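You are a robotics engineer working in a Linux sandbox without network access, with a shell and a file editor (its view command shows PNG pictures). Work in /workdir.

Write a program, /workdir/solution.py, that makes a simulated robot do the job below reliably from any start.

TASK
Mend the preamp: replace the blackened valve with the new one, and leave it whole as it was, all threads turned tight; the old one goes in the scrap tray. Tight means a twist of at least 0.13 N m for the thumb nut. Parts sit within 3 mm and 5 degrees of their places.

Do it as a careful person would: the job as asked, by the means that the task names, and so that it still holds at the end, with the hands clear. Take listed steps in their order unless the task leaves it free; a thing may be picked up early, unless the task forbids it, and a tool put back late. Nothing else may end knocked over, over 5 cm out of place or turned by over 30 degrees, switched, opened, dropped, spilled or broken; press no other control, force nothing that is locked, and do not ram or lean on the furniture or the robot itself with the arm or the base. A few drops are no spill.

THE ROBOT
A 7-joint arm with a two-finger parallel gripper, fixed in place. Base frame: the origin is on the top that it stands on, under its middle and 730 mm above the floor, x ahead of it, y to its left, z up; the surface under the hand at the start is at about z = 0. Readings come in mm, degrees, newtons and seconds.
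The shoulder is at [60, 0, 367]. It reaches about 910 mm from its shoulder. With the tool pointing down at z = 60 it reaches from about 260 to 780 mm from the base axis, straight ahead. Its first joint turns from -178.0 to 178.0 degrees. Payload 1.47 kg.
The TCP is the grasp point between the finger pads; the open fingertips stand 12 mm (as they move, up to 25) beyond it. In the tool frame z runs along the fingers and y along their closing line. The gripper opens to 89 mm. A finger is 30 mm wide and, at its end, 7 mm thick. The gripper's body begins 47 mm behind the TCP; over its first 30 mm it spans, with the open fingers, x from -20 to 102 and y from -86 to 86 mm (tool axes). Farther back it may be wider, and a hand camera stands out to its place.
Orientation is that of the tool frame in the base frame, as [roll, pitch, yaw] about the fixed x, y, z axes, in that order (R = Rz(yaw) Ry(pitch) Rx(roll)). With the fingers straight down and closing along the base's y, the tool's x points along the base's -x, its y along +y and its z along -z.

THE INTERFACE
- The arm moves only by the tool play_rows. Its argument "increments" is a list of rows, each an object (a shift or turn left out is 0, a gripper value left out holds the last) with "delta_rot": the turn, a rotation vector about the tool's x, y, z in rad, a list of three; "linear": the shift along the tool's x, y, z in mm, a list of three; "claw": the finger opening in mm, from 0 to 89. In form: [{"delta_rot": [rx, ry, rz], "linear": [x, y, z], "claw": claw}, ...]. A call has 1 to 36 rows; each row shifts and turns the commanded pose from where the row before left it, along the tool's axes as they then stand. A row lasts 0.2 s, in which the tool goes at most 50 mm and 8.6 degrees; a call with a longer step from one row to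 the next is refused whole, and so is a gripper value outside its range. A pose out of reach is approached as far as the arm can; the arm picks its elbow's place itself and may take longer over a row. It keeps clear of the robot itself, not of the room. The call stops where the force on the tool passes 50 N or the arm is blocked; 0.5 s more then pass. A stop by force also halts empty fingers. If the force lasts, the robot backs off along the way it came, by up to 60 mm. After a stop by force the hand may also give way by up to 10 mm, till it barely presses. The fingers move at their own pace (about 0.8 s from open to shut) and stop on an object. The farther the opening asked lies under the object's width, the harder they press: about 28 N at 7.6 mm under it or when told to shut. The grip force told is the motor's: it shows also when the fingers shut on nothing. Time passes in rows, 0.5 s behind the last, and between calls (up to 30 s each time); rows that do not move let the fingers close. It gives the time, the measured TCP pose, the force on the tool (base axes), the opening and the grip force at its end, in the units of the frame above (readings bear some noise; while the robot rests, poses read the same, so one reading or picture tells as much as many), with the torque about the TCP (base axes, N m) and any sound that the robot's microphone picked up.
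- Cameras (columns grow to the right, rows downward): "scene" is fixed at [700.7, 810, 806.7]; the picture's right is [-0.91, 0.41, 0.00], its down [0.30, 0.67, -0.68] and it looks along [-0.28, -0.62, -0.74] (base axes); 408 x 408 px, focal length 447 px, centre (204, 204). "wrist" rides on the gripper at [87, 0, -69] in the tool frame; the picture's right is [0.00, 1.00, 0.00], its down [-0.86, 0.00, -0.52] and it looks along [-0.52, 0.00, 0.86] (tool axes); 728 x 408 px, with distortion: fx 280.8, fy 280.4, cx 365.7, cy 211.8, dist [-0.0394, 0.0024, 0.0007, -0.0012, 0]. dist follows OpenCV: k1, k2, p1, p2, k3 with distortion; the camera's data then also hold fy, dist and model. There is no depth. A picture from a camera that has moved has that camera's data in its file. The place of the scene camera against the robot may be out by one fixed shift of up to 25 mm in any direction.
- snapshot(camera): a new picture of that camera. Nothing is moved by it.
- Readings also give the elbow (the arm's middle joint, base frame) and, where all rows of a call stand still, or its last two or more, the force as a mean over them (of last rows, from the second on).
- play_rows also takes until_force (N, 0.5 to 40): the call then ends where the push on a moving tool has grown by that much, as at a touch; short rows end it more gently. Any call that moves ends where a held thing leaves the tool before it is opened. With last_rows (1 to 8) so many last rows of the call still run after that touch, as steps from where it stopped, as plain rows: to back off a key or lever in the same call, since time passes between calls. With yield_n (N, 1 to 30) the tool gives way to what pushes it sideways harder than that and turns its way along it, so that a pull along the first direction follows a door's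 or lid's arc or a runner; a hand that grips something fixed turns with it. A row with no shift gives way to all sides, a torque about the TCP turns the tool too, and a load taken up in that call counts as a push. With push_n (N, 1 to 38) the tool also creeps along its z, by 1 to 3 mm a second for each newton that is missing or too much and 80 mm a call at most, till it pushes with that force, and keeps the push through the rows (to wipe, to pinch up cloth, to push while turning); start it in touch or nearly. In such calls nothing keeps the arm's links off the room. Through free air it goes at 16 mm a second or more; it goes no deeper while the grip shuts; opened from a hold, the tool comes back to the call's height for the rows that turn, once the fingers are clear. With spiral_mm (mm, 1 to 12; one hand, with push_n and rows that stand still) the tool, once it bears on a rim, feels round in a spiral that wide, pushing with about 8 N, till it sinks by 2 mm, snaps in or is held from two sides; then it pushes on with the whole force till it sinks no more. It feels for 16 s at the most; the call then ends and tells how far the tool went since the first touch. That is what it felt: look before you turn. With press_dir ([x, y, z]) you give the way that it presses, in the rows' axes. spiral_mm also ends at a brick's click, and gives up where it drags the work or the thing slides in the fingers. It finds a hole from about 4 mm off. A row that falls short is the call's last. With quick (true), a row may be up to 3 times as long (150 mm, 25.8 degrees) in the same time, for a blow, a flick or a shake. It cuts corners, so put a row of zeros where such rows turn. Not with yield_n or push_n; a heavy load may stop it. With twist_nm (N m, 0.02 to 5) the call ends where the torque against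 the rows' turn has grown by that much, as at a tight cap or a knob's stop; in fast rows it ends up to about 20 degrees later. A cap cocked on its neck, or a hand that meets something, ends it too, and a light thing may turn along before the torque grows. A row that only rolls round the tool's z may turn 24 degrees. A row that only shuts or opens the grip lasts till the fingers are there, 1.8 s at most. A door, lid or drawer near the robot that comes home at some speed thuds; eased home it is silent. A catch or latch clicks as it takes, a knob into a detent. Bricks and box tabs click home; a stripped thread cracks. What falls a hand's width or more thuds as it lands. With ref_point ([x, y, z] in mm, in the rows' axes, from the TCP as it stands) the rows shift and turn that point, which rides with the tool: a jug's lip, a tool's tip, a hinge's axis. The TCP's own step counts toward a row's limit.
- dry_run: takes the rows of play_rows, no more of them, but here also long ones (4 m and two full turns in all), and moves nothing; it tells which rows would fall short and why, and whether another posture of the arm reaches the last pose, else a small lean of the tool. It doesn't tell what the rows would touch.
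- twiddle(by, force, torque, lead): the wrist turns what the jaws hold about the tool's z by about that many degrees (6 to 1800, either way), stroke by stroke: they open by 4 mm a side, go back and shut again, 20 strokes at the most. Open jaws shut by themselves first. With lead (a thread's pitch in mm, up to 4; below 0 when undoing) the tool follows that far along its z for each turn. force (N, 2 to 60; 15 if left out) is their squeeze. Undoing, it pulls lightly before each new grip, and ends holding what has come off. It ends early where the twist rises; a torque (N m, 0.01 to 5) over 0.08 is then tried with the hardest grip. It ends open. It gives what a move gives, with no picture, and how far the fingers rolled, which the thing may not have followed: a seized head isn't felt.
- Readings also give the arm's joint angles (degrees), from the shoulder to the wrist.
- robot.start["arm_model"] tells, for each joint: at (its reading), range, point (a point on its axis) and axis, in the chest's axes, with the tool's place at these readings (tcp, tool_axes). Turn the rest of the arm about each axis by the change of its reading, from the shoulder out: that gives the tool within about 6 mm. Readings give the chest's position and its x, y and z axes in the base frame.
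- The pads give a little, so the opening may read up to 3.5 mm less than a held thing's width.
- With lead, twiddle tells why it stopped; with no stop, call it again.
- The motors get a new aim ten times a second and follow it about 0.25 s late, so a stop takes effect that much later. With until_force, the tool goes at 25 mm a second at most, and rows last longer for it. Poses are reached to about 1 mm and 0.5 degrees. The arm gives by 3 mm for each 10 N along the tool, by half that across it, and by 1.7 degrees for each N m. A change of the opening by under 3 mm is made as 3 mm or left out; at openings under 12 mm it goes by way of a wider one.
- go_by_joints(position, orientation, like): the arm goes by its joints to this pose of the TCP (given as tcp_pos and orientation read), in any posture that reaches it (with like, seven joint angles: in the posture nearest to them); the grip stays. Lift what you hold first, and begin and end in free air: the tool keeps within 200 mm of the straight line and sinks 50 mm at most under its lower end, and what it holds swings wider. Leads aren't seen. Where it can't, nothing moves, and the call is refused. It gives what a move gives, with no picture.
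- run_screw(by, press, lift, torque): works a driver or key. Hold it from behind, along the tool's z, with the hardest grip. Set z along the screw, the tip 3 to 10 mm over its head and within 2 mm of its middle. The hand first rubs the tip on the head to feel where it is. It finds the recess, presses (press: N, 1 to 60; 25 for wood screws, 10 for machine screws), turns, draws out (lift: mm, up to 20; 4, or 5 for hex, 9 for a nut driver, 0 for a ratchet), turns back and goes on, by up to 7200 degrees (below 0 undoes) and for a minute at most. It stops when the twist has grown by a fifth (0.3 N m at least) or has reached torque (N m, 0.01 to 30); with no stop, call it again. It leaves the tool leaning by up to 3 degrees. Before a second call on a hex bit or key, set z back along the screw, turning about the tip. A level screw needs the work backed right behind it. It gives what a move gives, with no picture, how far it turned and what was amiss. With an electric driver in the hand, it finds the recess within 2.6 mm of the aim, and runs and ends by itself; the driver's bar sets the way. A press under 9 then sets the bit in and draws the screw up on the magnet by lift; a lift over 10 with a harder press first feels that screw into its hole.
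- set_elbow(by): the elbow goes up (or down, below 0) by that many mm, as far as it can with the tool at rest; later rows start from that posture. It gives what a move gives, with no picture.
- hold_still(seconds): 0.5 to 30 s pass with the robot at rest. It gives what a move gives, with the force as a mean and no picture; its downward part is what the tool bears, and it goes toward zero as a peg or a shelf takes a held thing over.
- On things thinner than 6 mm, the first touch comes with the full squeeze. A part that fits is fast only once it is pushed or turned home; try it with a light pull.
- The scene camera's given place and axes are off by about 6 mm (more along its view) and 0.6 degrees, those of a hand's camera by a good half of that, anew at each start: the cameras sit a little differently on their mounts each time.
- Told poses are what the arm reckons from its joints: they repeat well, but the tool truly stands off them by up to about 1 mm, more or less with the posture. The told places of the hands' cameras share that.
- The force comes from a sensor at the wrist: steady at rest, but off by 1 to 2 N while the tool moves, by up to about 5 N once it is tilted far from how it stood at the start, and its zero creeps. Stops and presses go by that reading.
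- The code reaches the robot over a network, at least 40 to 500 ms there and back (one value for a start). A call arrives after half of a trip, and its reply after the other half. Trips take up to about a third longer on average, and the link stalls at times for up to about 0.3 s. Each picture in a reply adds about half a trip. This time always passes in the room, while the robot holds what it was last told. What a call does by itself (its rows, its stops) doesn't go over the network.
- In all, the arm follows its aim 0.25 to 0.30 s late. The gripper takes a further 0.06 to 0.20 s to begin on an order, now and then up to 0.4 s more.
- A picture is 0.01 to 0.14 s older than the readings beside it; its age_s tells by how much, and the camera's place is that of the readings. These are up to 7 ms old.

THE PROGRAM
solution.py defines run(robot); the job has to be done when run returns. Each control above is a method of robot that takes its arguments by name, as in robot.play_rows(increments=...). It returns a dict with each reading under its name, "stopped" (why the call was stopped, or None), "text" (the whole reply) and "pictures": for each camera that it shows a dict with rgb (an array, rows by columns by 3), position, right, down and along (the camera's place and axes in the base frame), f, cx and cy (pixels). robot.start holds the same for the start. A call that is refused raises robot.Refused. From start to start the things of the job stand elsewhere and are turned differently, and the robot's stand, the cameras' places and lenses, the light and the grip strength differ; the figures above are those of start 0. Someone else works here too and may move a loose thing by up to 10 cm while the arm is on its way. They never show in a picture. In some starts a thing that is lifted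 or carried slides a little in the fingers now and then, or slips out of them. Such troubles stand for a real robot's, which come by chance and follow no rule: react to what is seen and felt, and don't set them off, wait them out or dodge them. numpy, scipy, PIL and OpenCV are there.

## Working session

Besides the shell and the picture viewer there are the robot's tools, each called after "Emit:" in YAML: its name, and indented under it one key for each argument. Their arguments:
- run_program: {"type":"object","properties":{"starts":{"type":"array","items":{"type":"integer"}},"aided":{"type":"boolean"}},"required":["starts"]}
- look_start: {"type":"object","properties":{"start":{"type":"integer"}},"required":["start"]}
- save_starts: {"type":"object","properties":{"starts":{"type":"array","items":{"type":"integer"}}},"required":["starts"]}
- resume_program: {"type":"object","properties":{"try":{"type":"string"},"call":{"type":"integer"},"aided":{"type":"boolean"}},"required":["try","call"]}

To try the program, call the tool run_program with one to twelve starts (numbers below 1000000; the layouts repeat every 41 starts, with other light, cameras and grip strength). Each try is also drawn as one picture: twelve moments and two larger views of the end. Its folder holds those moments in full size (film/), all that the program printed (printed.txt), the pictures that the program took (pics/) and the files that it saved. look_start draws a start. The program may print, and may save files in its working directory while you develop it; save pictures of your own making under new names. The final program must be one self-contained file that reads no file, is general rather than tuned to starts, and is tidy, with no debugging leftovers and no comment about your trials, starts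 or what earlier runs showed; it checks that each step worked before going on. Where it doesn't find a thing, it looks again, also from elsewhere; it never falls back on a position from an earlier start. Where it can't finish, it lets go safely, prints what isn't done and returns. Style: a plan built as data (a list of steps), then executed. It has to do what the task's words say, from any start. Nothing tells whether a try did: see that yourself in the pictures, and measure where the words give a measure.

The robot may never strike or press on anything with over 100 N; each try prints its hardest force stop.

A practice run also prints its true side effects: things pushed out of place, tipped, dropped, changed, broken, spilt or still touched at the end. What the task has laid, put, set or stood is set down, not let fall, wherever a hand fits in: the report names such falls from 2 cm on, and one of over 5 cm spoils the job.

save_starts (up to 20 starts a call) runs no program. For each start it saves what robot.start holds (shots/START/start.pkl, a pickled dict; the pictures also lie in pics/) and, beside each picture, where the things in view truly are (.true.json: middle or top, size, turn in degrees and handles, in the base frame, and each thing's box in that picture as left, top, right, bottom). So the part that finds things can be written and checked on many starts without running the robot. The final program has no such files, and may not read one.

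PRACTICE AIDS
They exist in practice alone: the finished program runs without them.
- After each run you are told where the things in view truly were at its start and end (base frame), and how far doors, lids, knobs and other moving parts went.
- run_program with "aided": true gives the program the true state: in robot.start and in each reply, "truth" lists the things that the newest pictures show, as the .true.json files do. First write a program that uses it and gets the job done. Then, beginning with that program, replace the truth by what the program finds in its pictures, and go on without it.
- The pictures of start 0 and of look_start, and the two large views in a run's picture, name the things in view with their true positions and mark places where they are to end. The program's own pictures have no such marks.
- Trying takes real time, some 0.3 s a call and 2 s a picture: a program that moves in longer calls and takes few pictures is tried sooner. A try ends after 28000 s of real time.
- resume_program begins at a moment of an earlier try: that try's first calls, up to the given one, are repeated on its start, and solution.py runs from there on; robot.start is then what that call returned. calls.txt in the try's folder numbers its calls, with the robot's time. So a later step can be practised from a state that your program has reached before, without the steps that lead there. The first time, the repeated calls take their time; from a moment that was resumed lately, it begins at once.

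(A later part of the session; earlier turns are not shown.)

```bash
cd /workdir; cat src/00_head.py src/10_fit.py
```

```text
"""Mend the valve preamp: nuts off, guard off, valves swapped, guard on, nuts tight.

Things are found in the hand camera's pictures by fitting the edges of simple
models to them; the same fit calibrates the camera on its mount.  The job is a
list of steps (see make_plan), each of which checks its own result.
Lengths are in mm, angles in degrees unless they are rotation vectors.
"""
from dataclasses import dataclass, field
from functools import cached_property
from itertools import product

import cv2
import numpy as np
from scipy import ndimage
from scipy.spatial.transform import Rotation


class Failed(Exception):
    """A step did not work, and may be tried again."""


# ------------------------------------------------------------------ geometry

UP = np.array([0.0, 0.0, 1.0])


def vec(*parts):
    return np.array(parts, float)


def unit(v):
    return v / np.maximum(np.linalg.norm(v, axis=-1, keepdims=True), 1e-9)


def turn(axis, degrees):
    return Rotation.from_euler(axis, degrees, degrees=True).as_matrix()


def turn_by(rotvec):
    return Rotation.from_rotvec(rotvec).as_matrix()


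def turn_between(a, b):
    """The rotation vector, in a's axes, that takes the frame a to the frame b."""
    return Rotation.from_matrix(a.T @ b).as_rotvec()


def heading(degrees):
    return vec(np.cos(np.radians(degrees)), np.sin(np.radians(degrees)), 0)


def azimuth(v):
    return float(np.degrees(np.arctan2(v[1], v[0])))


def wrap(degrees):
    return (degrees + 180) % 360 - 180


def frame(z, x):
    """The frame with this z axis whose x axis lies nearest to x."""
    z = unit(z)
    x = unit(x - z * (x @ z))
    return np.column_stack([x, np.cross(z, x), z])


def downward(degrees, lean=0.0):
    """Fingers down with the camera toward an azimuth, then leant so that they point that way."""
    return frame(-UP, heading(degrees)) @ turn("y", lean)


@dataclass
class Pose:
    p: np.ndarray
    R: np.ndarray = field(default_factory=lambda: np.eye(3))

    def __matmul__(self, other):
        return Pose(self.p + self.R @ other.p, self.R @ other.R)

    def __call__(self, points):
        return np.asarray(points, float) @ self.R.T + self.p

    def inv(self):
        return Pose(-self.R.T @ self.p, self.R.T)

    def local(self, points):
        return (np.asarray(points, float) - self.p) @ self.R

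    def shifted(self, by):
        return Pose(self.p + by, self.R)

    def raised(self, by):
        return self.shifted(UP * by)

    def backed(self, by):
        return self.shifted(-self.R[:, 2] * by)

    def nudged(self, step):
        """Moved by a shift and a rotation vector in its own axes."""
        return self @ Pose(step[:3], turn_by(step[3:]))

    @property
    def yaw(self):
        return azimuth(self.R[:, 0])

    @property
    def tilt(self):
        return float(np.degrees(np.arccos(np.clip(self.R[2, 2], -1, 1))))


def flat_pose(p, yaw, z=0.0):
    return Pose(vec(p[0], p[1], z), turn("z", yaw))


def grid(xs, ys, z):
    x, y = np.meshgrid(xs, ys, indexing="ij")
    return np.column_stack([x.ravel(), y.ravel(), np.full(x.size, float(z))])


def circle(radius, z, count):
    return np.array([heading(angle) * radius + UP * z for angle in np.arange(count) * 360 / count])


def border(half_x, half_y, z):
    """Points round an oblong."""
    along = vec(-0.75, -0.25, 0.25, 0.75)
    return np.vstack([grid(half_x * along, (-half_y, half_y), z), grid((-half_x, half_x), half_y * along, z)])


# -------------------------------------------------------------------- models

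def finger_tip(gap):
    """How far the fingertips stand beyond the TCP; they swing on 55 mm links."""
    return float(np.sqrt(55.0 ** 2 - (gap / 2 - 9) ** 2) - 30.0)


class Model:
    """A rigid thing: the edges that show in a picture, and the solids that hide them."""

    def __init__(self):
        self.points, self.tangents = np.zeros((0, 3)), np.zeros((0, 3))
        self.sides, self.boxes, self.drums = [], [], []

    def line(self, a, b, pitch=4.0):
        a, b = vec(*a), vec(*b)
        count = max(int(np.linalg.norm(b - a) / pitch), 1)
        along = (np.arange(count)[:, None] + 1) / (count + 1)
        self.points = np.vstack([self.points, a + along * (b - a)])
        self.tangents = np.vstack([self.tangents, np.tile(unit(b - a), (count, 1))])
        return self

    def loop(self, corners, pitch=4.0):
        for a, b in zip(corners, corners[1:] + corners[:1]):
            self.line(a, b, pitch)
        return self

    def oblong(self, x0, x1, y0, y1, z, pitch=4.0):
        return self.loop([(x0, y0, z), (x1, y0, z), (x1, y1, z), (x0, y1, z)], pitch)

    def ring(self, x, y, z, radius, count=24):
        angle = (np.arange(count) + 0.5) * 2 * np.pi / count
        cos, sin, zero = np.cos(angle), np.sin(angle), np.zeros(count)
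        self.points = np.vstack([self.points, np.c_[cos, sin, zero] * radius + (x, y, z)])
        self.tangents = np.vstack([self.tangents, np.c_[-sin, cos, zero]])
        return self

    def box(self, x0, x1, y0, y1, z0, z1):
        self.boxes.append((vec(x0, y0, z0), vec(x1, y1, z1)))
        return self

    def drum(self, x, y, z0, z1, radius):
        self.drums.append((x, y, z0, z1, radius))
        return self

    def outline(self, x, y, z0, z1, radius, count):
        """The two sides of an upright cylinder, wherever it is seen from."""
        self.sides.append((x, y, z0, z1, radius, count))
        return self

    def add(self, other, shift):
        """Take in another model, shifted."""
        x, y, z = shift
        self.points = np.vstack([self.points, other.points + shift])
        self.tangents = np.vstack([self.tangents, other.tangents])
        self.boxes += [(low + shift, high + shift) for low, high in other.boxes]
        for mine, theirs in ((self.drums, other.drums), (self.sides, other.sides)):
            mine += [(a + x, b + y, z0 + z, z1 + z, *rest) for a, b, z0, z1, *rest in theirs]
        return self

    def edges(self, eye):
        """The edge points and their tangents as seen from a place in the model's frame."""
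        points, tangents = [self.points], [self.tangents]
        for x, y, z0, z1, radius, count in self.sides:
            to_eye = eye[:2] - (x, y)
            distance = np.linalg.norm(to_eye)
            if distance < 1.5 * radius:
                continue
            heights = np.linspace(z0, z1, count + 2)[1:-1]
            for sign in (-1, 1):
                angle = np.arctan2(to_eye[1], to_eye[0]) + sign * np.arccos(radius / distance)
                foot = vec(x + radius * np.cos(angle), y + radius * np.sin(angle), 0)
                points.append(foot + heights[:, None] * UP)
                tangents.append(np.tile(UP, (count, 1)))
        return np.vstack(points), np.vstack(tangents)

    def hides(self, eye, points, grow=-0.3):
        """Which of the points lie behind the model's solids, all in the model's frame."""
        ray = points - eye
        ray[np.abs(ray) < 1e-9] = 1e-9
        end = 1 - 0.5 / np.linalg.norm(ray, axis=1)
        hidden = np.zeros(len(points), bool)
        for low, high in self.boxes:
            a, b = (low - grow - eye) / ray, (high + grow - eye) / ray
            enter, leave = np.minimum(a, b).max(1), np.maximum(a, b).min(1)
            hidden |= np.maximum(enter, 0) < np.minimum(leave, end)
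        flat = (ray[:, :2] ** 2).sum(1)
        for x, y, z0, z1, radius in self.drums:
            off = eye[:2] - (x, y)
            middle = -(ray[:, :2] @ off) / flat
            half = np.sqrt(np.maximum(middle ** 2 - (off @ off - (radius + grow) ** 2) / flat, 0))
            a, b = (z0 - grow - eye[2]) / ray[:, 2], (z1 + grow - eye[2]) / ray[:, 2]
            enter = np.maximum(middle - half, np.minimum(a, b))
            leave = np.minimum(middle + half, np.maximum(a, b))
            hidden |= np.maximum(enter, 0) < np.minimum(leave, end)
        return hidden

    def distance(self, points):
        """How far each point, in the model's frame, lies from the nearest solid."""
        gaps = [np.linalg.norm(np.maximum(np.maximum(low - points, points - high), 0), axis=-1)
                for low, high in self.boxes]
        for x, y, z0, z1, radius in self.drums:
            across = np.hypot(points[..., 0] - x, points[..., 1] - y) - radius
            along = np.maximum(z0 - points[..., 2], points[..., 2] - z1)
            gaps.append(np.hypot(np.maximum(across, 0), np.maximum(along, 0)))
        return np.min(gaps, 0)

    def skin(self, pitch):
        """Points over the solids, to feel for obstacles with."""
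        def spread(low, high):
            return np.linspace(low, high, int(np.ceil((high - low) / pitch)) + 1)

        points = []
        for low, high in self.boxes:
            lattice = np.array(list(product(*map(spread, low, high))))
            points.append(lattice[((lattice == low) | (lattice == high)).any(1)])
        for x, y, z0, z1, radius in self.drums:
            points += [circle(radius, z, max(int(2 * np.pi * radius / pitch), 8)) + (x, y, 0) for z in spread(z0, z1)]
        return np.vstack(points)

    @cached_property
    def rims(self):
        """Points along the upper edges of the solids."""
        outline = Model()
        for low, high in self.boxes:
            outline.oblong(low[0], high[0], low[1], high[1], high[2], 10)
        for x, y, _, z, radius in self.drums:
            outline.ring(x, y, z, radius, 8)
        return outline.points

    @cached_property
    def middle(self):
        skin = self.skin(20)
        return (skin.min(0) + skin.max(0)) / 2


def hand_model(gap):
    """The fingers and the gripper's body as they stand in the hand camera's way, in the tool frame."""
    tip, half = finger_tip(gap), gap / 2
    model = Model().box(-38, 38, -55, 55, -160, -68)
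    for inner, outer, width, z0, z1 in ((0, 7, 15, tip - 20, tip), (0, 15, 15, tip - 46, tip - 19),
                                        (4, 38, 18, tip - 72, tip - 46), (10, 70, 18, -100, tip - 62)):
        model.box(-width, width, half + inner, half + outer, z0, z1)
        model.box(-width, width, -half - outer, -half - inner, z0, z1)
    return model


def hand_bulk(gap):
    """The room that the fingers take up, and that of the gripper with its camera and the wrist."""
    tip, half = finger_tip(gap), gap / 2
    fingers = Model()
    body = (Model().box(-38, 38, -62, 62, -160, -68).box(78, 132, -20, 20, -110, -62)
            .box(38, 110, -20, 20, -160, -100).box(-60, -33, -25, 25, -135, -98).drum(0, 0, -320, -160, 60)
            .box(-22, 22, -half - 52, half + 52, -85, tip - 46))
    for side in (-1, 1):
        fingers.box(-15, 15, *sorted(side * (half + vec(0, 7))), tip - 20, tip)
        fingers.box(-15, 15, *sorted(side * (half + vec(0, 15))), tip - 46, tip - 19)
    return fingers, body


def hand_skin(gap):
    fingers, body = hand_bulk(gap)
    return np.vstack([fingers.skin(15), body.skin(32)])


# ------------------------------------------------------------------ pictures

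class View:
    """A picture, with its camera's place and its blinds: the models and poses of what is in its way."""

    def __init__(self, picture, mount=None):
        self.rgb = np.asarray(picture["rgb"], np.float32)
        self.told = Pose(np.array(picture["position"], float),
                         np.column_stack([picture[k] for k in ("right", "down", "along")]))
        self.focal = vec(picture["f"], picture.get("fy", picture["f"]))
        self.centre = vec(picture["cx"], picture["cy"])
        self.dist = np.array(picture.get("dist", np.zeros(5)), float)
        self.mount = np.zeros(6) if mount is None else mount
        self.tool, self.blinds = None, []
        self.tone = np.sqrt(cv2.GaussianBlur(self.rgb, (0, 0), 0.6) + 10)

    @property
    def camera(self):
        return self.told.nudged(self.mount)

    def pixels(self, seen):
        """Where points that are given in the camera's frame show."""
        k1, k2, p1, p2, k3 = self.dist
        xy = np.clip(seen[..., :2] / np.maximum(seen[..., 2:], 1e-3), -2, 2)
        x, y = xy[..., 0], xy[..., 1]
        r2 = x * x + y * y
        gain = 1 + r2 * (k1 + r2 * (k2 + r2 * k3))
        return np.stack([x * gain + 2 * p1 * x * y + p2 * (r2 + 2 * x * x),
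                         y * gain + p1 * (r2 + 2 * y * y) + 2 * p2 * x * y], -1) * self.focal + self.centre

    def project(self, points):
        return self.pixels(self.camera.local(points))

    def rays(self, pixels):
        """The directions, in the base frame, in which these pixels look."""
        target = np.asarray(pixels, float)
        xy = (target - self.centre) / self.focal
        for _ in range(8):
            seen = np.concatenate([xy, np.ones_like(xy[..., :1])], -1)
            xy = xy + (target - self.pixels(seen)) / self.focal
        return unit(np.concatenate([xy, np.ones_like(xy[..., :1])], -1)) @ self.camera.R.T

    def at_height(self, pixels, z):
        rays, eye = self.rays(pixels), self.camera.p
        return eye + rays * ((z - eye[2]) / np.minimum(rays[..., 2:], -1e-3))

    def shows(self, points, margin=3, grow=1.5, owner=None):
        """Which points lie in the picture and clear of the blinds, other than the model that owns them."""
        camera = self.camera
        seen = camera.local(points)
        uv = self.pixels(seen)
        rows, columns = self.rgb.shape[:2]
        inside = (seen[:, 2] > 10) & np.all((uv > margin) & (uv < vec(columns, rows) - 1 - margin), 1)
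        for model, pose in self.blinds:
            if model is not owner:
                inside &= ~model.hides(pose.local(camera.p), pose.local(points), grow)
        return inside

    def sample(self, image, uv):
        """The image's values at these pixels, interpolated."""
        flat = uv.reshape(-1, 2).astype(np.float32)
        padded = np.resize(flat, (len(flat) // 1024 + 1, 1024, 2))
        values = cv2.remap(image, padded, None, cv2.INTER_LINEAR, borderMode=cv2.BORDER_REPLICATE)
        return values.reshape(-1, *image.shape[2:])[:len(flat)].reshape(uv.shape[:-1] + image.shape[2:])

    def colours(self, points):
        return self.sample(self.rgb, self.project(points))

    @cached_property
    def hues(self):
        """For each pixel: the logarithms of red over green, of blue over green and of green."""
        red, green, blue = np.log(cv2.GaussianBlur(self.rgb, (0, 0), 0.9) + 6).transpose(2, 0, 1)
        return np.dstack([red - green, blue - green, green])

    @cached_property
    def clear(self):
        """For each pixel: 1 where it shows the room, 0 on the blinds and on the picture's border."""
        rows, columns = self.rgb.shape[:2]
        pixels = np.dstack(np.meshgrid(np.arange(1.5, columns, 4), np.arange(1.5, rows, 4)))
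        shown = self.shows(self.camera.p + 400 * self.rays(pixels).reshape(-1, 3), grow=3.0)
        return cv2.resize(shown.reshape(pixels.shape[:2]).astype(np.float32), (columns, rows))


# ----------------------------------------------------------------- edge fits

def find_edges(view, uv, normals, span):
    """The offset along each normal to the likeliest edge within a span, and its strength."""
    steps = np.arange(-span - 1.5, span + 1.6, 0.5)
    tangents = normals[:, ::-1] * (1, -1)
    lines = uv[:, None] + steps[:, None] * normals[:, None]
    profile = sum(view.sample(view.tone, lines + side * tangents[:, None]) for side in (-0.8, 0, 0.8)) / 3
    slope = np.linalg.norm(profile[:, 2:] - profile[:, :-2], axis=2)
    before, middle, after = slope[:, :-2], slope[:, 1:-1], slope[:, 2:]
    offsets = steps[2:-2]
    score = np.where((middle >= before) & (middle > after), np.sqrt(middle), 0)
    score = score * np.exp(-0.5 * (offsets / (0.8 * span)) ** 2)
    at = np.arange(len(uv)), score.argmax(1)
    bend = np.minimum(before[at] - 2 * middle[at] + after[at], -1e-6)
    offset = offsets[at[1]] + np.clip(0.25 * (before[at] - after[at]) / bend, -0.25, 0.25)
    return offset, np.where(score[at] > 0, middle[at], 0)


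def edge_rows(view, model, pose, span):
    """A model's visible edge points: their offsets in pixels, weights and derivatives.

    The derivatives are by the model's pose and by the camera's mount, each in its own axes.
    """
    camera = view.camera
    eye = pose.local(camera.p)
    points, tangents = model.edges(eye)
    world = pose(points)
    keep = view.shows(world, margin=span + 2, owner=model) & ~model.hides(eye, points)
    points, tangents, seen = points[keep], tangents[keep], camera.local(world[keep])
    if not len(points):
        return np.zeros(0), np.zeros(0), np.zeros((0, 12))
    to_camera = camera.R.T @ pose.R
    uv = view.pixels(seen)
    slopes = np.stack([view.pixels(seen + 0.01 * axis) - uv for axis in np.eye(3)], -1) / 0.01
    along = unit(np.einsum("nij,nj->ni", slopes, tangents @ to_camera.T))
    normals = along[:, ::-1] * (1, -1)
    offset, strength = find_edges(view, uv, normals, span)
    by_camera = np.einsum("ni,nij->nj", normals, slopes)
    by_model = by_camera @ to_camera
    rows = np.hstack([by_model, np.cross(points, by_model), -by_camera, -np.cross(seen, by_camera)])
    return offset, np.clip((strength - 0.15) / 0.6, 0, 1), rows


FREE = 1e4
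ON_BENCH = vec(FREE, FREE, 1e-3, 1e-5, 1e-5, FREE)
NEAR_BENCH = vec(FREE, FREE, 1.0, 0.002, 0.002, FREE)
ROUND_ON_BENCH = vec(FREE, FREE, 0.3, 1e-5, 1e-5, 1e-5)
IN_JAWS = vec(3, 0.7, 2, 0.003, 0.04, 0.008)
MOUNT_SLACK = vec(4, 4, 4, 0.008, 0.008, 0.008)
POSE_SLACK = vec(0.25, 0.25, 0.25, 0.0006, 0.0006, 0.0006)


def fit(views, model, pose, slack=ON_BENCH, spans=(5, 4, 3, 2, 2, 1.5), axes=None, calibrate=False):
    """Move a model till its edges lie on those of the views.

    slack says how far the pose may stray from the guess, along and about some axes (by default its own).
    With calibrate, the views' shared mount is fitted as well.
    Returns the pose and the share of the model's edge points that found an edge.
    """
    guess, mount, match = pose, views[0].mount, 0.0
    count = 12 if calibrate else 6
    spread = np.eye(12)
    if axes is not None:
        spread[:3, :3] = spread[3:6, 3:6] = guess.R.T @ axes
    prior = (spread * np.r_[slack, MOUNT_SLACK] ** -2.0 @ spread.T)[:count, :count]
    for span in spans:
        strayed = np.r_[guess.R.T @ (pose.p - guess.p), turn_between(guess.R, pose.R), mount]
        normal, pull = prior, -prior @ strayed[:count]
        found = []
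        for view in views:
            offset, weight, rows = edge_rows(view, model, pose, span)
            found.append((np.abs(offset) < 1.0) & (weight > 0.1))
            weight = weight / (1 + (offset / (0.35 * span)) ** 2) / (0.4 * span) ** 2
            block, wish = rows.T @ (rows * weight[:, None]), rows.T @ (weight * offset)
            if len(views) > 1:
                # Each view's own pose is a little off, which limits what it can tell.
                lost = block[:, 6:] @ np.linalg.inv(block[6:, 6:] + np.diag(POSE_SLACK ** -2.0))
                block, wish = block - lost @ block[6:], wish - lost @ wish[6:]
            normal, pull = normal + block[:count, :count], pull + wish[:count]
        step = np.linalg.solve(normal, pull)
        pose = pose.nudged(step[:6])
        if calibrate:
            mount += step[6:]
        found = np.concatenate(found)
        match = found.sum() / max(len(found), 12)
    return pose, match


def best_fit(views, model, guesses, slack, axes=None):
    """The fit that matches best from some guesses, of which the likeliest come first."""
    best = guesses[0], 0.0
    for guess in guesses:
        best = max(best, fit(views, model, guess, slack, axes=axes), key=lambda entry: entry[1])
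        if best[1] > 0.85:
            break
    return best
```

```bash
cd /workdir; cat src/12_things.py src/14_ground.py src/16_bench.py
```

```text
# ------------------------------------------------------------------ the parts

# The preamp's frame lies on the bench midway between its studs, with y toward its back.
STUD, SOCKET = 82.0, 30.0
DECK, SOCKET_TOP, GUARD_TOP, STUD_TOP = 33.0, 36.0, 105.4, 115.0
GUARD_HEIGHT, NUT_HEIGHT, PITCH = 10.1, 13.0, 0.8
PIN, BASE_HEIGHT, BASE_RADIUS, GLASS_RADIUS, VALVE_TOP = 12.0, 19.0, 14.85, 13.8, 62.0
TRAY_FLOOR, TRAY_RIM = 4.0, 25.0


def nut_model():
    """A thumb nut, from the middle of its underside."""
    return (Model().ring(0, 0, NUT_HEIGHT, 9.45).ring(0, 0, 0.1, 9.45).ring(0, 0, NUT_HEIGHT, 2.57, 10)
            .drum(0, 0, 0, NUT_HEIGHT, 9.45).outline(0, 0, 0, NUT_HEIGHT, 9.45, 4))


def guard_model():
    """The guard, from the middle of its top."""
    model = Model().oblong(-96, 96, -22, 22, 0, 6).box(-96, 96, -22, 22, -GUARD_HEIGHT, 0)
    for side in (-1, 1):
        model.line((-96, 22 * side, -GUARD_HEIGHT), (96, 22 * side, -GUARD_HEIGHT), 6)
        for x in (11 * side, 33 * side, 55 * side):
            model.oblong(x - 2.5, x + 2.5, -13, 13, 0, 5)
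    return model


def valve_model(cap_height, cap_radius):
    """A valve, from the middle of its base's underside, with z toward its top and its stripe at -y."""
    return (Model().ring(0, 0, 0, BASE_RADIUS, 40).ring(0, 0, BASE_HEIGHT, BASE_RADIUS, 24)
            .ring(0, 0, cap_height, cap_radius, 36).drum(0, 0, -PIN, 0, 9.5)
            .drum(0, 0, 0, BASE_HEIGHT, BASE_RADIUS).drum(0, 0, BASE_HEIGHT, 56, cap_radius)
            .outline(0, 0, 0, BASE_HEIGHT, BASE_RADIUS, 10).outline(0, 0, 23, 46, GLASS_RADIUS, 6))


def tray_model():
    """The scrap tray, from the middle of its underside."""
    model = Model().box(-42, 42, -64, 64, 0, TRAY_FLOOR - 2)
    for side in (-1, 1):
        model.line((45 * side, -56, TRAY_RIM), (45 * side, 56, TRAY_RIM))
        model.line((-34, 67.5 * side, TRAY_RIM), (34, 67.5 * side, TRAY_RIM))
        model.box(*sorted(side * vec(41, 46)), -68, 68, 0, TRAY_RIM)
        model.box(-46, 46, *sorted(side * vec(63, 68)), 0, TRAY_RIM)
    return model


def stud_model():
    """A stud that stands out of the guard, from the middle of its top."""
    return Model().ring(0, 0, 0, 2.5, 14).outline(0, 0, GUARD_TOP - STUD_TOP, 0, 2.5, 7)


def preamp_model(guard=False, nuts=(), empty=()):
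    """The preamp with or without its guard; nuts and empty sockets are named by their sides."""
    model = Model().oblong(-98, 98, -37, 73, DECK, 6).box(-98, 98, -37, 73, 0, DECK)
    model.box(-39, 39, 40, 71, DECK, 75)
    for side in (-1, 1):
        x = SOCKET * side
        model.oblong(x - 18, x + 18, -18, 18, SOCKET_TOP - 0.1)
        model.loop([(x, -18.7, DECK), (x - 3, -24.5, DECK), (x + 3, -24.5, DECK)], 3)
        model.drum(STUD * side, 0, DECK, 103, 5.4).outline(STUD * side, 0, DECK, 103, 5.4, 8)
        model.drum(STUD * side, 0, 103, STUD_TOP, 2.2)
        if side in empty:
            model.oblong(x - 11, x + 11, -11, 11, SOCKET_TOP)
            for across in (-5.75, 5.75):
                model.ring(x + across, -5.8, SOCKET_TOP, 2.0, 8).ring(x + across, 5.73, SOCKET_TOP, 1.5, 8)
        else:
            model.drum(x, 0, SOCKET_TOP, SOCKET_TOP + VALVE_TOP, 16)
        if side in nuts:
            model.add(nut_model(), vec(STUD * side, 0, GUARD_TOP))
    return model.add(guard_model(), UP * GUARD_TOP) if guard else model


# ------------------------------------------------------------ colour searches

# Hues (see View.hues) against those of the bench's wood: their middle and their spread.
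MATERIALS = {
    "wood": ((0.0, -0.01, -0.15), (0.055, 0.065, 0.6)),
    "mat": ((-0.52, 0.02, -0.6), (0.22, 0.1, 0.6)),
    "cloth": ((-0.27, 0.32, -0.4), (0.1, 0.1, 0.4)),
    "paper": ((-0.07, 0.14, -0.1), (0.06, 0.06, 0.5)),
    "beech": ((0.11, -0.13, -0.3), (0.07, 0.08, 0.6)),
    "cream": ((-0.05, 0.07, 0.0), (0.05, 0.06, 0.55)),
    "steel": ((-0.11, 0.22, -0.2), (0.07, 0.07, 0.35)),
    "black": ((-0.08, 0.2, -1.1), (0.13, 0.14, 0.55)),
    "red": ((0.8, 0.03, -1.0), (0.35, 0.2, 0.8)),
    "brass": ((0.1, -0.7, -0.1), (0.2, 0.35, 1.0)),
    "brown": ((0.13, 0.1, -1.2), (0.15, 0.13, 0.55)),
    "glass": ((-0.1, 0.14, -0.6), (0.16, 0.12, 0.8)),
}
BENCH = ("wood", "mat")


def green_pixels(view):
    """Where the green cutting mat shows, under any light."""
    red, blue, _ = view.hues.transpose(2, 0, 1)
    return ndimage.binary_opening((red < -0.17) & (blue < 0) & (view.clear > 0.5), iterations=2)


def wood_hues(views):
    """The hues of the bench's wood: the commonest near those that the mat's own suggest."""
    mat = np.vstack([view.hues[green_pixels(view)] for view in views])
    if len(mat) < 2000:
        return None
    hues = np.vstack([view.hues[view.clear > 0.5][::7] for view in views])
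    wood = np.median(mat, 0) + (0.55, -0.03, 0.6)
    for _ in range(8):
        weight = np.exp(-(((hues - wood) / (0.04, 0.04, 0.2)) ** 2).sum(1)) + 1e-12
        wood = weight @ hues / weight.sum()
    return wood


class Sight:
    """Some views together, read as materials."""

    def __init__(self, views, wood):
        self.views, self.wood, self.images = views, wood, {}

    def image(self, view, materials):
        """How much each pixel looks like one of the materials, beside whether it is clear."""
        if (id(view), materials) not in self.images:
            hues = view.hues - self.wood.astype(np.float32)
            far = np.min([(((hues - np.float32(MATERIALS[name][0])) / np.float32(MATERIALS[name][1])) ** 2).sum(2)
                          for name in materials], 0)
            self.images[id(view), materials] = np.dstack([view.clear / (1 + far ** 3), view.clear])
        return self.images[id(view), materials]

    def each(self, materials, points):
        """For each view and point: the likeness to the materials, and whether the point is in view."""
        both = np.array([view.sample(self.image(view, materials), view.project(points)) for view in self.views])
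        return both[..., 0], both[..., 1]

    def share(self, materials, points):
        """The mean likeness over the views and over the points' last axis; low where little is in view."""
        like, seen = self.each(materials, points)
        return like.sum((0, -1)) / np.maximum(seen.sum((0, -1)), 0.7 * points.shape[-2])

    def score(self, looks, places):
        """How well a thing's looks fit at each of some places (x, y, yaw), from 0 to 1."""
        cos, sin = np.cos(np.radians(places[:, 2:])), np.sin(np.radians(places[:, 2:]))
        total = 0
        for materials, weight, points in looks:
            x, y, z = points.T
            world = np.dstack([places[:, :1] + cos * x - sin * y, places[:, 1:2] + sin * x + cos * y, z + 0 * cos])
            share = self.share(materials, world)
            total = total + abs(weight) * np.log(0.05 + 0.95 * (share if weight > 0 else 1 - share))
        return np.exp(total / sum(abs(weight) for _, weight, _ in looks))

    def search(self, looks, spots, turns=36, count=4):
        """The best few places for a thing, as (score, pose), with its first patch on one of the spots."""
        materials, _, points = looks[0]
        anchor = points.mean(0)
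        likeness = self.share(materials, spots[:, None] + grid((-3, 3), (-3, 3), anchor[2]))
        spots = spots[np.argsort(-likeness)[:min(500, (likeness > 0.15).sum())]]
        if not len(spots):
            return []
        places = np.vstack([np.c_[(spots - turn("z", yaw) @ anchor)[:, :2], np.full(len(spots), yaw)]
                            for yaw in np.arange(turns) * 360 / turns])
        scores, found = self.score(looks, places), []
        steps = np.array(list(product((0, -1, 1), repeat=3)))
        while len(found) < count and scores.max() > 0.1:
            best = places[scores.argmax()]
            scores[scores.argmax()] = 0
            for size in (3, 3, 2, 2, 1, 1, 0.5):
                near = best + steps * size
                tried = self.score(looks, near)
                best = near[tried.argmax()]
            scores[np.linalg.norm(places[:, :2] - best[:2], axis=1) < 30] = 0
            found.append((float(tried.max()), flat_pose(best, best[2])))
        return sorted(found, key=lambda entry: -entry[0])


# A thing's looks are patches: their materials, their weight (below 0: anything else) and their points.

@dataclass(eq=False)
class Posture:
    """A way for a thing to lie: its looks in a level frame on the bench, and its own frame in that one."""
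    looks: list
    offset: Pose
    slack: np.ndarray
    turns: int = 36
    floor: float = 0.0


def preamp_posture(guard):
    looks = [(("steel",), 1, grid((-31, -10, 10, 31), (47, 55, 63), 73)),
             (("steel",), -0.7, border(46, 22, 73) + (0, 55, 0)),
             (("cream",), 1, grid((-91, -68, 68, 91), (42, 66), DECK)),
             (("cream",), 0.5, grid((-91, -62, 0, 62, 91), (-31,), DECK)),
             (("cream",), -0.5, border(112, 69, DECK / 2) + (0, 18, 0))]
    looks += [(("black",), 1, grid((-90, -66, -22, 22, 66, 90), (-17, 17), GUARD_TOP))] * guard
    return Posture(looks, Pose(0 * UP), NEAR_BENCH)


def lying_posture(z, ground):
    """A valve on its side, with the level frame's x from its base's underside toward its top."""
    looks = [(("brown",), 1.3, grid((4, 9.5, 15), (-9, 0, 9), z + 15)),
             (("glass", "black"), 1, grid((28, 37, 46, 54), (-4, 4), z + 15)),
             (("brown",), -0.5, grid((-10, 30, 40), (-9, 9), z + 15)),
             (ground, 1, border(50, 26, z + 8) + (25, 0, 0))]
    offset = Pose(UP * (z + 15), frame(vec(1, 0, -0.03), UP))
    return Posture(looks, offset, vec(0.5, 5, 5, 0.2, 0.01, 1e-4), floor=z)


TRAY_FLAT = Posture([(("red",), 1, grid((-30, 0, 30), (-50, -17, 17, 50), TRAY_FLOOR)),
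                     (("red",), 1, border(41, 63, TRAY_RIM - 5)),
                     (("red",), -1, border(51, 73, TRAY_RIM - 5))], Pose(0 * UP), ON_BENCH)
GUARD_FLAT = Posture([(("black",), 1, grid((-22, 0, 22), (-16, 0, 16), GUARD_HEIGHT)),
                      (("black",), 1, grid((-91, -68, -44, 44, 68, 91), (-18, 18), GUARD_HEIGHT)),
                      (BENCH, 1, border(106, 33, GUARD_HEIGHT / 2))], Pose(UP * GUARD_HEIGHT), NEAR_BENCH)
NUT_FLAT = Posture([(("brass",), 1, circle(6.2, NUT_HEIGHT, 8)),
                    (("brass",), -0.7, circle(15, NUT_HEIGHT - 3, 12)),
                    (BENCH, 0.5, circle(24, NUT_HEIGHT / 2, 12))], Pose(0 * UP), ROUND_ON_BENCH, 1)
STANDING = Posture([(("brown",), 1.3, np.array([heading(angle) * BASE_RADIUS + UP * (PIN + z)
                                                for angle in (-40, -20, 0, 20, 40) for z in (4, 9, 14)])),
                    (("black", "glass", "steel"), 1, np.vstack([circle(5, PIN + z, 4) for z in (40, 55)])),
                    (BENCH, 1, circle(36, 35, 12))], Pose(UP * PIN), ROUND_ON_BENCH, 12)
LYING, SCRAPPED = lying_posture(0, BENCH), lying_posture(TRAY_FLOOR, ("red",))


def soundness(view, pose):
    """Two signs of a sound valve: the light that comes through its glass, and the glitter of its mirrored top."""
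    facing = azimuth(pose.local(view.camera.p))
    wall = [heading(facing + angle) * GLASS_RADIUS + UP * z for angle in range(-60, 61, 15) for z in range(24, 42, 3)]
    top = np.vstack([circle(radius, VALVE_TOP - radius ** 2 / 25, 16) for radius in (2, 4, 6, 8)])
    wall, top = (np.log(view.colours(pose(points)).mean(1) + 6) for points in (wall, top))
    return vec(np.median(wall), top.std())


def stripe_angle(views, pose):
    """By how much a valve is turned from a pose, told by the pale stripe on its base; None if that isn't seen."""
    angles = np.arange(0, 360, 1.0)
    outward = np.array([heading(angle - 90) for angle in angles])
    best, contrast = None, 0.35
    for view in views:
        points = pose(outward[:, None] * BASE_RADIUS + np.arange(4, 15, 2)[:, None] * UP)
        light = np.log(view.colours(points).mean(2) + 6).mean(1)
        facing = outward @ unit(pose.local(view.camera.p) * (1, 1, 0))
        band = (light - np.maximum(np.roll(light, 16), np.roll(light, -16))) * (facing > 0.3)
        peak = band.argmax()
        if band[peak] * facing[peak] > contrast:
            near = peak + np.arange(-14, 15)
            weight = np.maximum(light[near % 360] - (light[peak] - 0.7 * band[peak]), 0)
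            best, contrast = wrap(float(near @ weight / weight.sum())), band[peak] * facing[peak]
    return best


# ------------------------------------------------------------------ the bench

class Ground:
    """A map of the bench: where it is bare, and how high whatever else stands on it may be."""

    CELL, SIZE = 5.0, 440
    LEVELS = (0, 25, 55, 80, 110, 140, 170, 200, 235, 275)

    def __init__(self, sight, things):
        axis = (np.arange(self.SIZE) - self.SIZE / 2) * self.CELL
        self.cells = grid(axis, axis, 0)
        like = {name: self.mapped(sight.each((name,), self.cells)[0] > 0.4).any(0)
                for name in ("wood", "mat", "cloth", "beech", "paper")}
        seen = self.mapped(sight.each(("wood",), self.cells)[1] > 0.5)
        hidden = self.mapped(np.array([self.hidden(view, things) for view in sight.views]))
        bare = like["wood"] | like["mat"] | like["cloth"]
        clutter = ndimage.binary_opening(~bare & ((seen & ~hidden).any(0) | ~seen.any(0)), np.ones((3, 3)))
        bulky = ndimage.binary_opening(clutter & ~like["beech"], np.ones((6, 6)))
        stand = self.mapped((np.abs(self.cells[:, 0] + 12) < 190) & (np.abs(self.cells[:, 1]) < 178))
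        self.heights = np.max([25.0 * clutter, 55.0 * bulky, 110.0 * stand], 0)

        # Leaflets lean back from a side of the mat.  The floor looks like the bench's wood,
        # so the bench is only taken to reach as far out from a side as things stand on it.
        mat = self.cells[self.largest(like["mat"]).ravel()]
        middle, (length, width), angle = cv2.minAreaRect(mat[:, :2].astype(np.float32))
        feet = np.vstack([mat] + [pose(model.skin(60)) for model, pose in things])
        self.on_bench = np.ones_like(bare)
        for quarter, (ahead, aside) in enumerate([(length, width), (width, length)] * 2):
            side = flat_pose(middle, angle + 90 * quarter) @ Pose(vec(ahead / 2, 0, 0))
            beyond, along, _ = self.mapped(side.local(self.cells).T)
            abreast = np.abs(along) < aside / 2 + 15
            self.on_bench &= beyond < side.local(feet)[:, 0].max() + 20
            if (like["paper"] & clutter)[abreast & (np.abs(beyond - 150) < 150)].mean() > 0.25:
                foot = min((d for d in range(-80, 0, 5) if clutter[abreast & (np.abs(beyond - d) < 5)].mean() > 0.45),
                           default=0)
                slope = np.clip(1.45 * (beyond - foot) + 10, 0, 270)
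                self.heights = np.maximum(self.heights, (abreast | clutter) * slope)
        self.gaps = np.array([self.distances(self.heights > level) for level in self.LEVELS[:-1]])
        surface = ndimage.binary_closing(like["wood"] | like["mat"], np.ones((3, 3)))
        self.room = self.distances(~(surface & self.on_bench & (self.heights == 0)))

    def mapped(self, values):
        return values.reshape(*values.shape[:-1], self.SIZE, self.SIZE)

    def index(self, points):
        index = np.round(points[..., :2] / self.CELL + self.SIZE / 2).astype(int).clip(0, self.SIZE - 1)
        return index[..., 0], index[..., 1]

    def distances(self, region):
        """For each cell, how far it lies from a region."""
        return cv2.distanceTransform((~region).astype(np.uint8), cv2.DIST_L2, 5).clip(0, 1e3) * self.CELL

    def hidden(self, view, things):
        """Which cells the view can't see for the things."""
        hidden = np.zeros(len(self.cells), bool)
        for model, pose in things:
            near = np.linalg.norm(self.cells - pose.p, axis=1) < 350
            hidden[near] |= model.hides(pose.local(view.camera.p), pose.local(self.cells[near]), grow=10)
        return hidden

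    @staticmethod
    def largest(region):
        """The largest piece of a region, with its thin lines filled in."""
        solid = ndimage.binary_closing(ndimage.binary_opening(region, np.ones((3, 3))), iterations=2)
        labels, count = ndimage.label(solid)
        if not count:
            raise Failed("the mat is not to be seen")
        return labels == 1 + np.bincount(labels.ravel())[1:].argmax()

    def distance(self, points):
        """How far each point lies from whatever stands on the bench."""
        index = self.index(points)
        return np.min([np.hypot(gaps[index], np.maximum(points[..., 2] - top, 0))
                       for gaps, top in zip(self.gaps, self.LEVELS[1:])], 0)

    def room_at(self, points):
        """How far the bare bench stretches round each point."""
        return self.room[self.index(points)]


@dataclass(eq=False)
class Part:
    """A thing of the job.  It is fitted at its home in the preamp, held, or loose at its pose."""
    name: str
    model: Model
    postures: list
    width: float = 0.0
    home: Pose = None
    fitted: bool = False
    pose: Pose = None
    posture: Posture = None
    undone: float = 0.0

    @property
    def place(self):
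        """The level frame in which a loose thing lies."""
        level = self.pose @ self.posture.offset.inv()
        return flat_pose(level.p, level.yaw, self.posture.floor)


class Bench:
    """What is known of the things on the bench and in the hand."""

    def __init__(self):
        self.preamp = Part("preamp", None, [])
        self.tray = Part("scrap tray", tray_model(), [TRAY_FLAT])
        self.guard = Part("guard", guard_model(), [GUARD_FLAT], 44, Pose(UP * GUARD_TOP), True)
        self.nuts = [Part(f"{name} thumb nut", nut_model(), [NUT_FLAT], 19, Pose(vec(x, 0, GUARD_TOP)), True)
                     for name, x in (("left", -STUD), ("right", STUD))]
        self.old = Part("blackened valve", valve_model(50.2, 13.4), [LYING, STANDING, SCRAPPED], 27.6, None, True)
        self.new = Part("new valve", valve_model(46.0, 12.0), [LYING, STANDING], 27.6)
        self.parts = [self.preamp, self.tray, self.guard, *self.nuts, self.old, self.new]
        self.held = self.grasp = self.wood = self.ground = None
        self.set_fitted(self.guard, True)

    def set_fitted(self, part, fitted):
        """Note that a part is in the preamp or out of it, which changes the preamp's shape."""
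        part.fitted = fitted
        empty = [] if self.old.fitted or self.new.fitted else [np.sign(self.old.home.p[0])]
        self.preamp.model = preamp_model(self.guard.fitted, [np.sign(n.home.p[0]) for n in self.nuts if n.fitted], empty)
        self.preamp.postures = [preamp_posture(self.guard.fitted)]

    def home(self, part):
        """Where a part sits when it is fitted."""
        return flat_pose(self.preamp.pose(part.home.p), self.preamp.pose.yaw, self.preamp.pose(part.home.p)[2])

    def loose(self):
        return [part for part in self.parts if not part.fitted and part is not self.held]

    def things(self, but=()):
        return [(part.model, part.pose) for part in self.loose() if part.pose is not None and part not in but]

    def distance(self, points, but=()):
        """How far points lie from all obstacles but some parts."""
        return np.min([self.ground.distance(points)] +
                      [model.distance(pose.local(points)) for model, pose in self.things(but)], 0)

    def overlaps(self, part, pose):
        """Whether a part at this pose would stand in another thing."""
        core = pose((part.model.skin(20) + part.model.middle) / 2)
        return any((model.distance(other.local(core)) < 1).mean() > 0.25 for model, other in self.things([part]))

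    def sightings(self, part, sight, spots):
        """The postures and level frames that a part's colours suggest at some spots, the likeliest first."""
        found = []
        for posture in part.postures:
            for score, place in sight.search(posture.looks, spots, posture.turns):
                if score > 0.5 and not self.overlaps(part, place @ posture.offset):
                    if part.pose:
                        score -= min(np.linalg.norm((part.pose.p - place.p)[:2]), 100) / 1000
                        if part in (self.guard, self.tray) and place.R[:, 0] @ part.pose.R[:, 0] < 0:
                            place = place @ flat_pose(0 * UP, 180)
                        if posture.slack is ROUND_ON_BENCH:
                            place = flat_pose(place.p, part.pose.yaw)
                    found.append((score, posture, place))
        return [entry[1:] for entry in sorted(found, key=lambda entry: -entry[0])]

    def spot(self, part, sight, spots):
        """Look for a loose part at some spots by its colours, and tell whether it is there."""
        for posture, place in self.sightings(part, sight, spots):
            part.pose, part.posture = place @ posture.offset, posture
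            return True
        return False

    def confirm(self, part, view):
        """Bring a loose part's pose up to date by its edges in a close view; tell whether it is still near there."""
        guess = part.place @ part.posture.offset
        best = *fit([view], part.model, guess, part.posture.slack, (6, 4, 3, 2, 2, 1.5)), part.posture
        if best[1] < (0.75 if part is self.preamp else 0.9):
            around = np.arange(-140, 141, 4)
            spots = grid(around, around, 0) + part.pose.p * (1, 1, 0)
            for posture, place in self.sightings(part, Sight([view], self.wood), spots):
                yaws = (0,) if posture.slack is ROUND_ON_BENCH else (0, 6, -6)
                guesses = [place @ flat_pose((x, y), yaw) @ posture.offset
                           for y, x, yaw in product((0, 3, -3), (0, 4, -4, 8, -8), yaws)]
                best = max(best, (*best_fit([view], part.model, guesses, posture.slack), posture), key=lambda entry: entry[1])
                if best[1] > 0.75:
                    break
        if best[1] > 0.55:
            part.pose, _, part.posture = best
        return best[1] > 0.55
```

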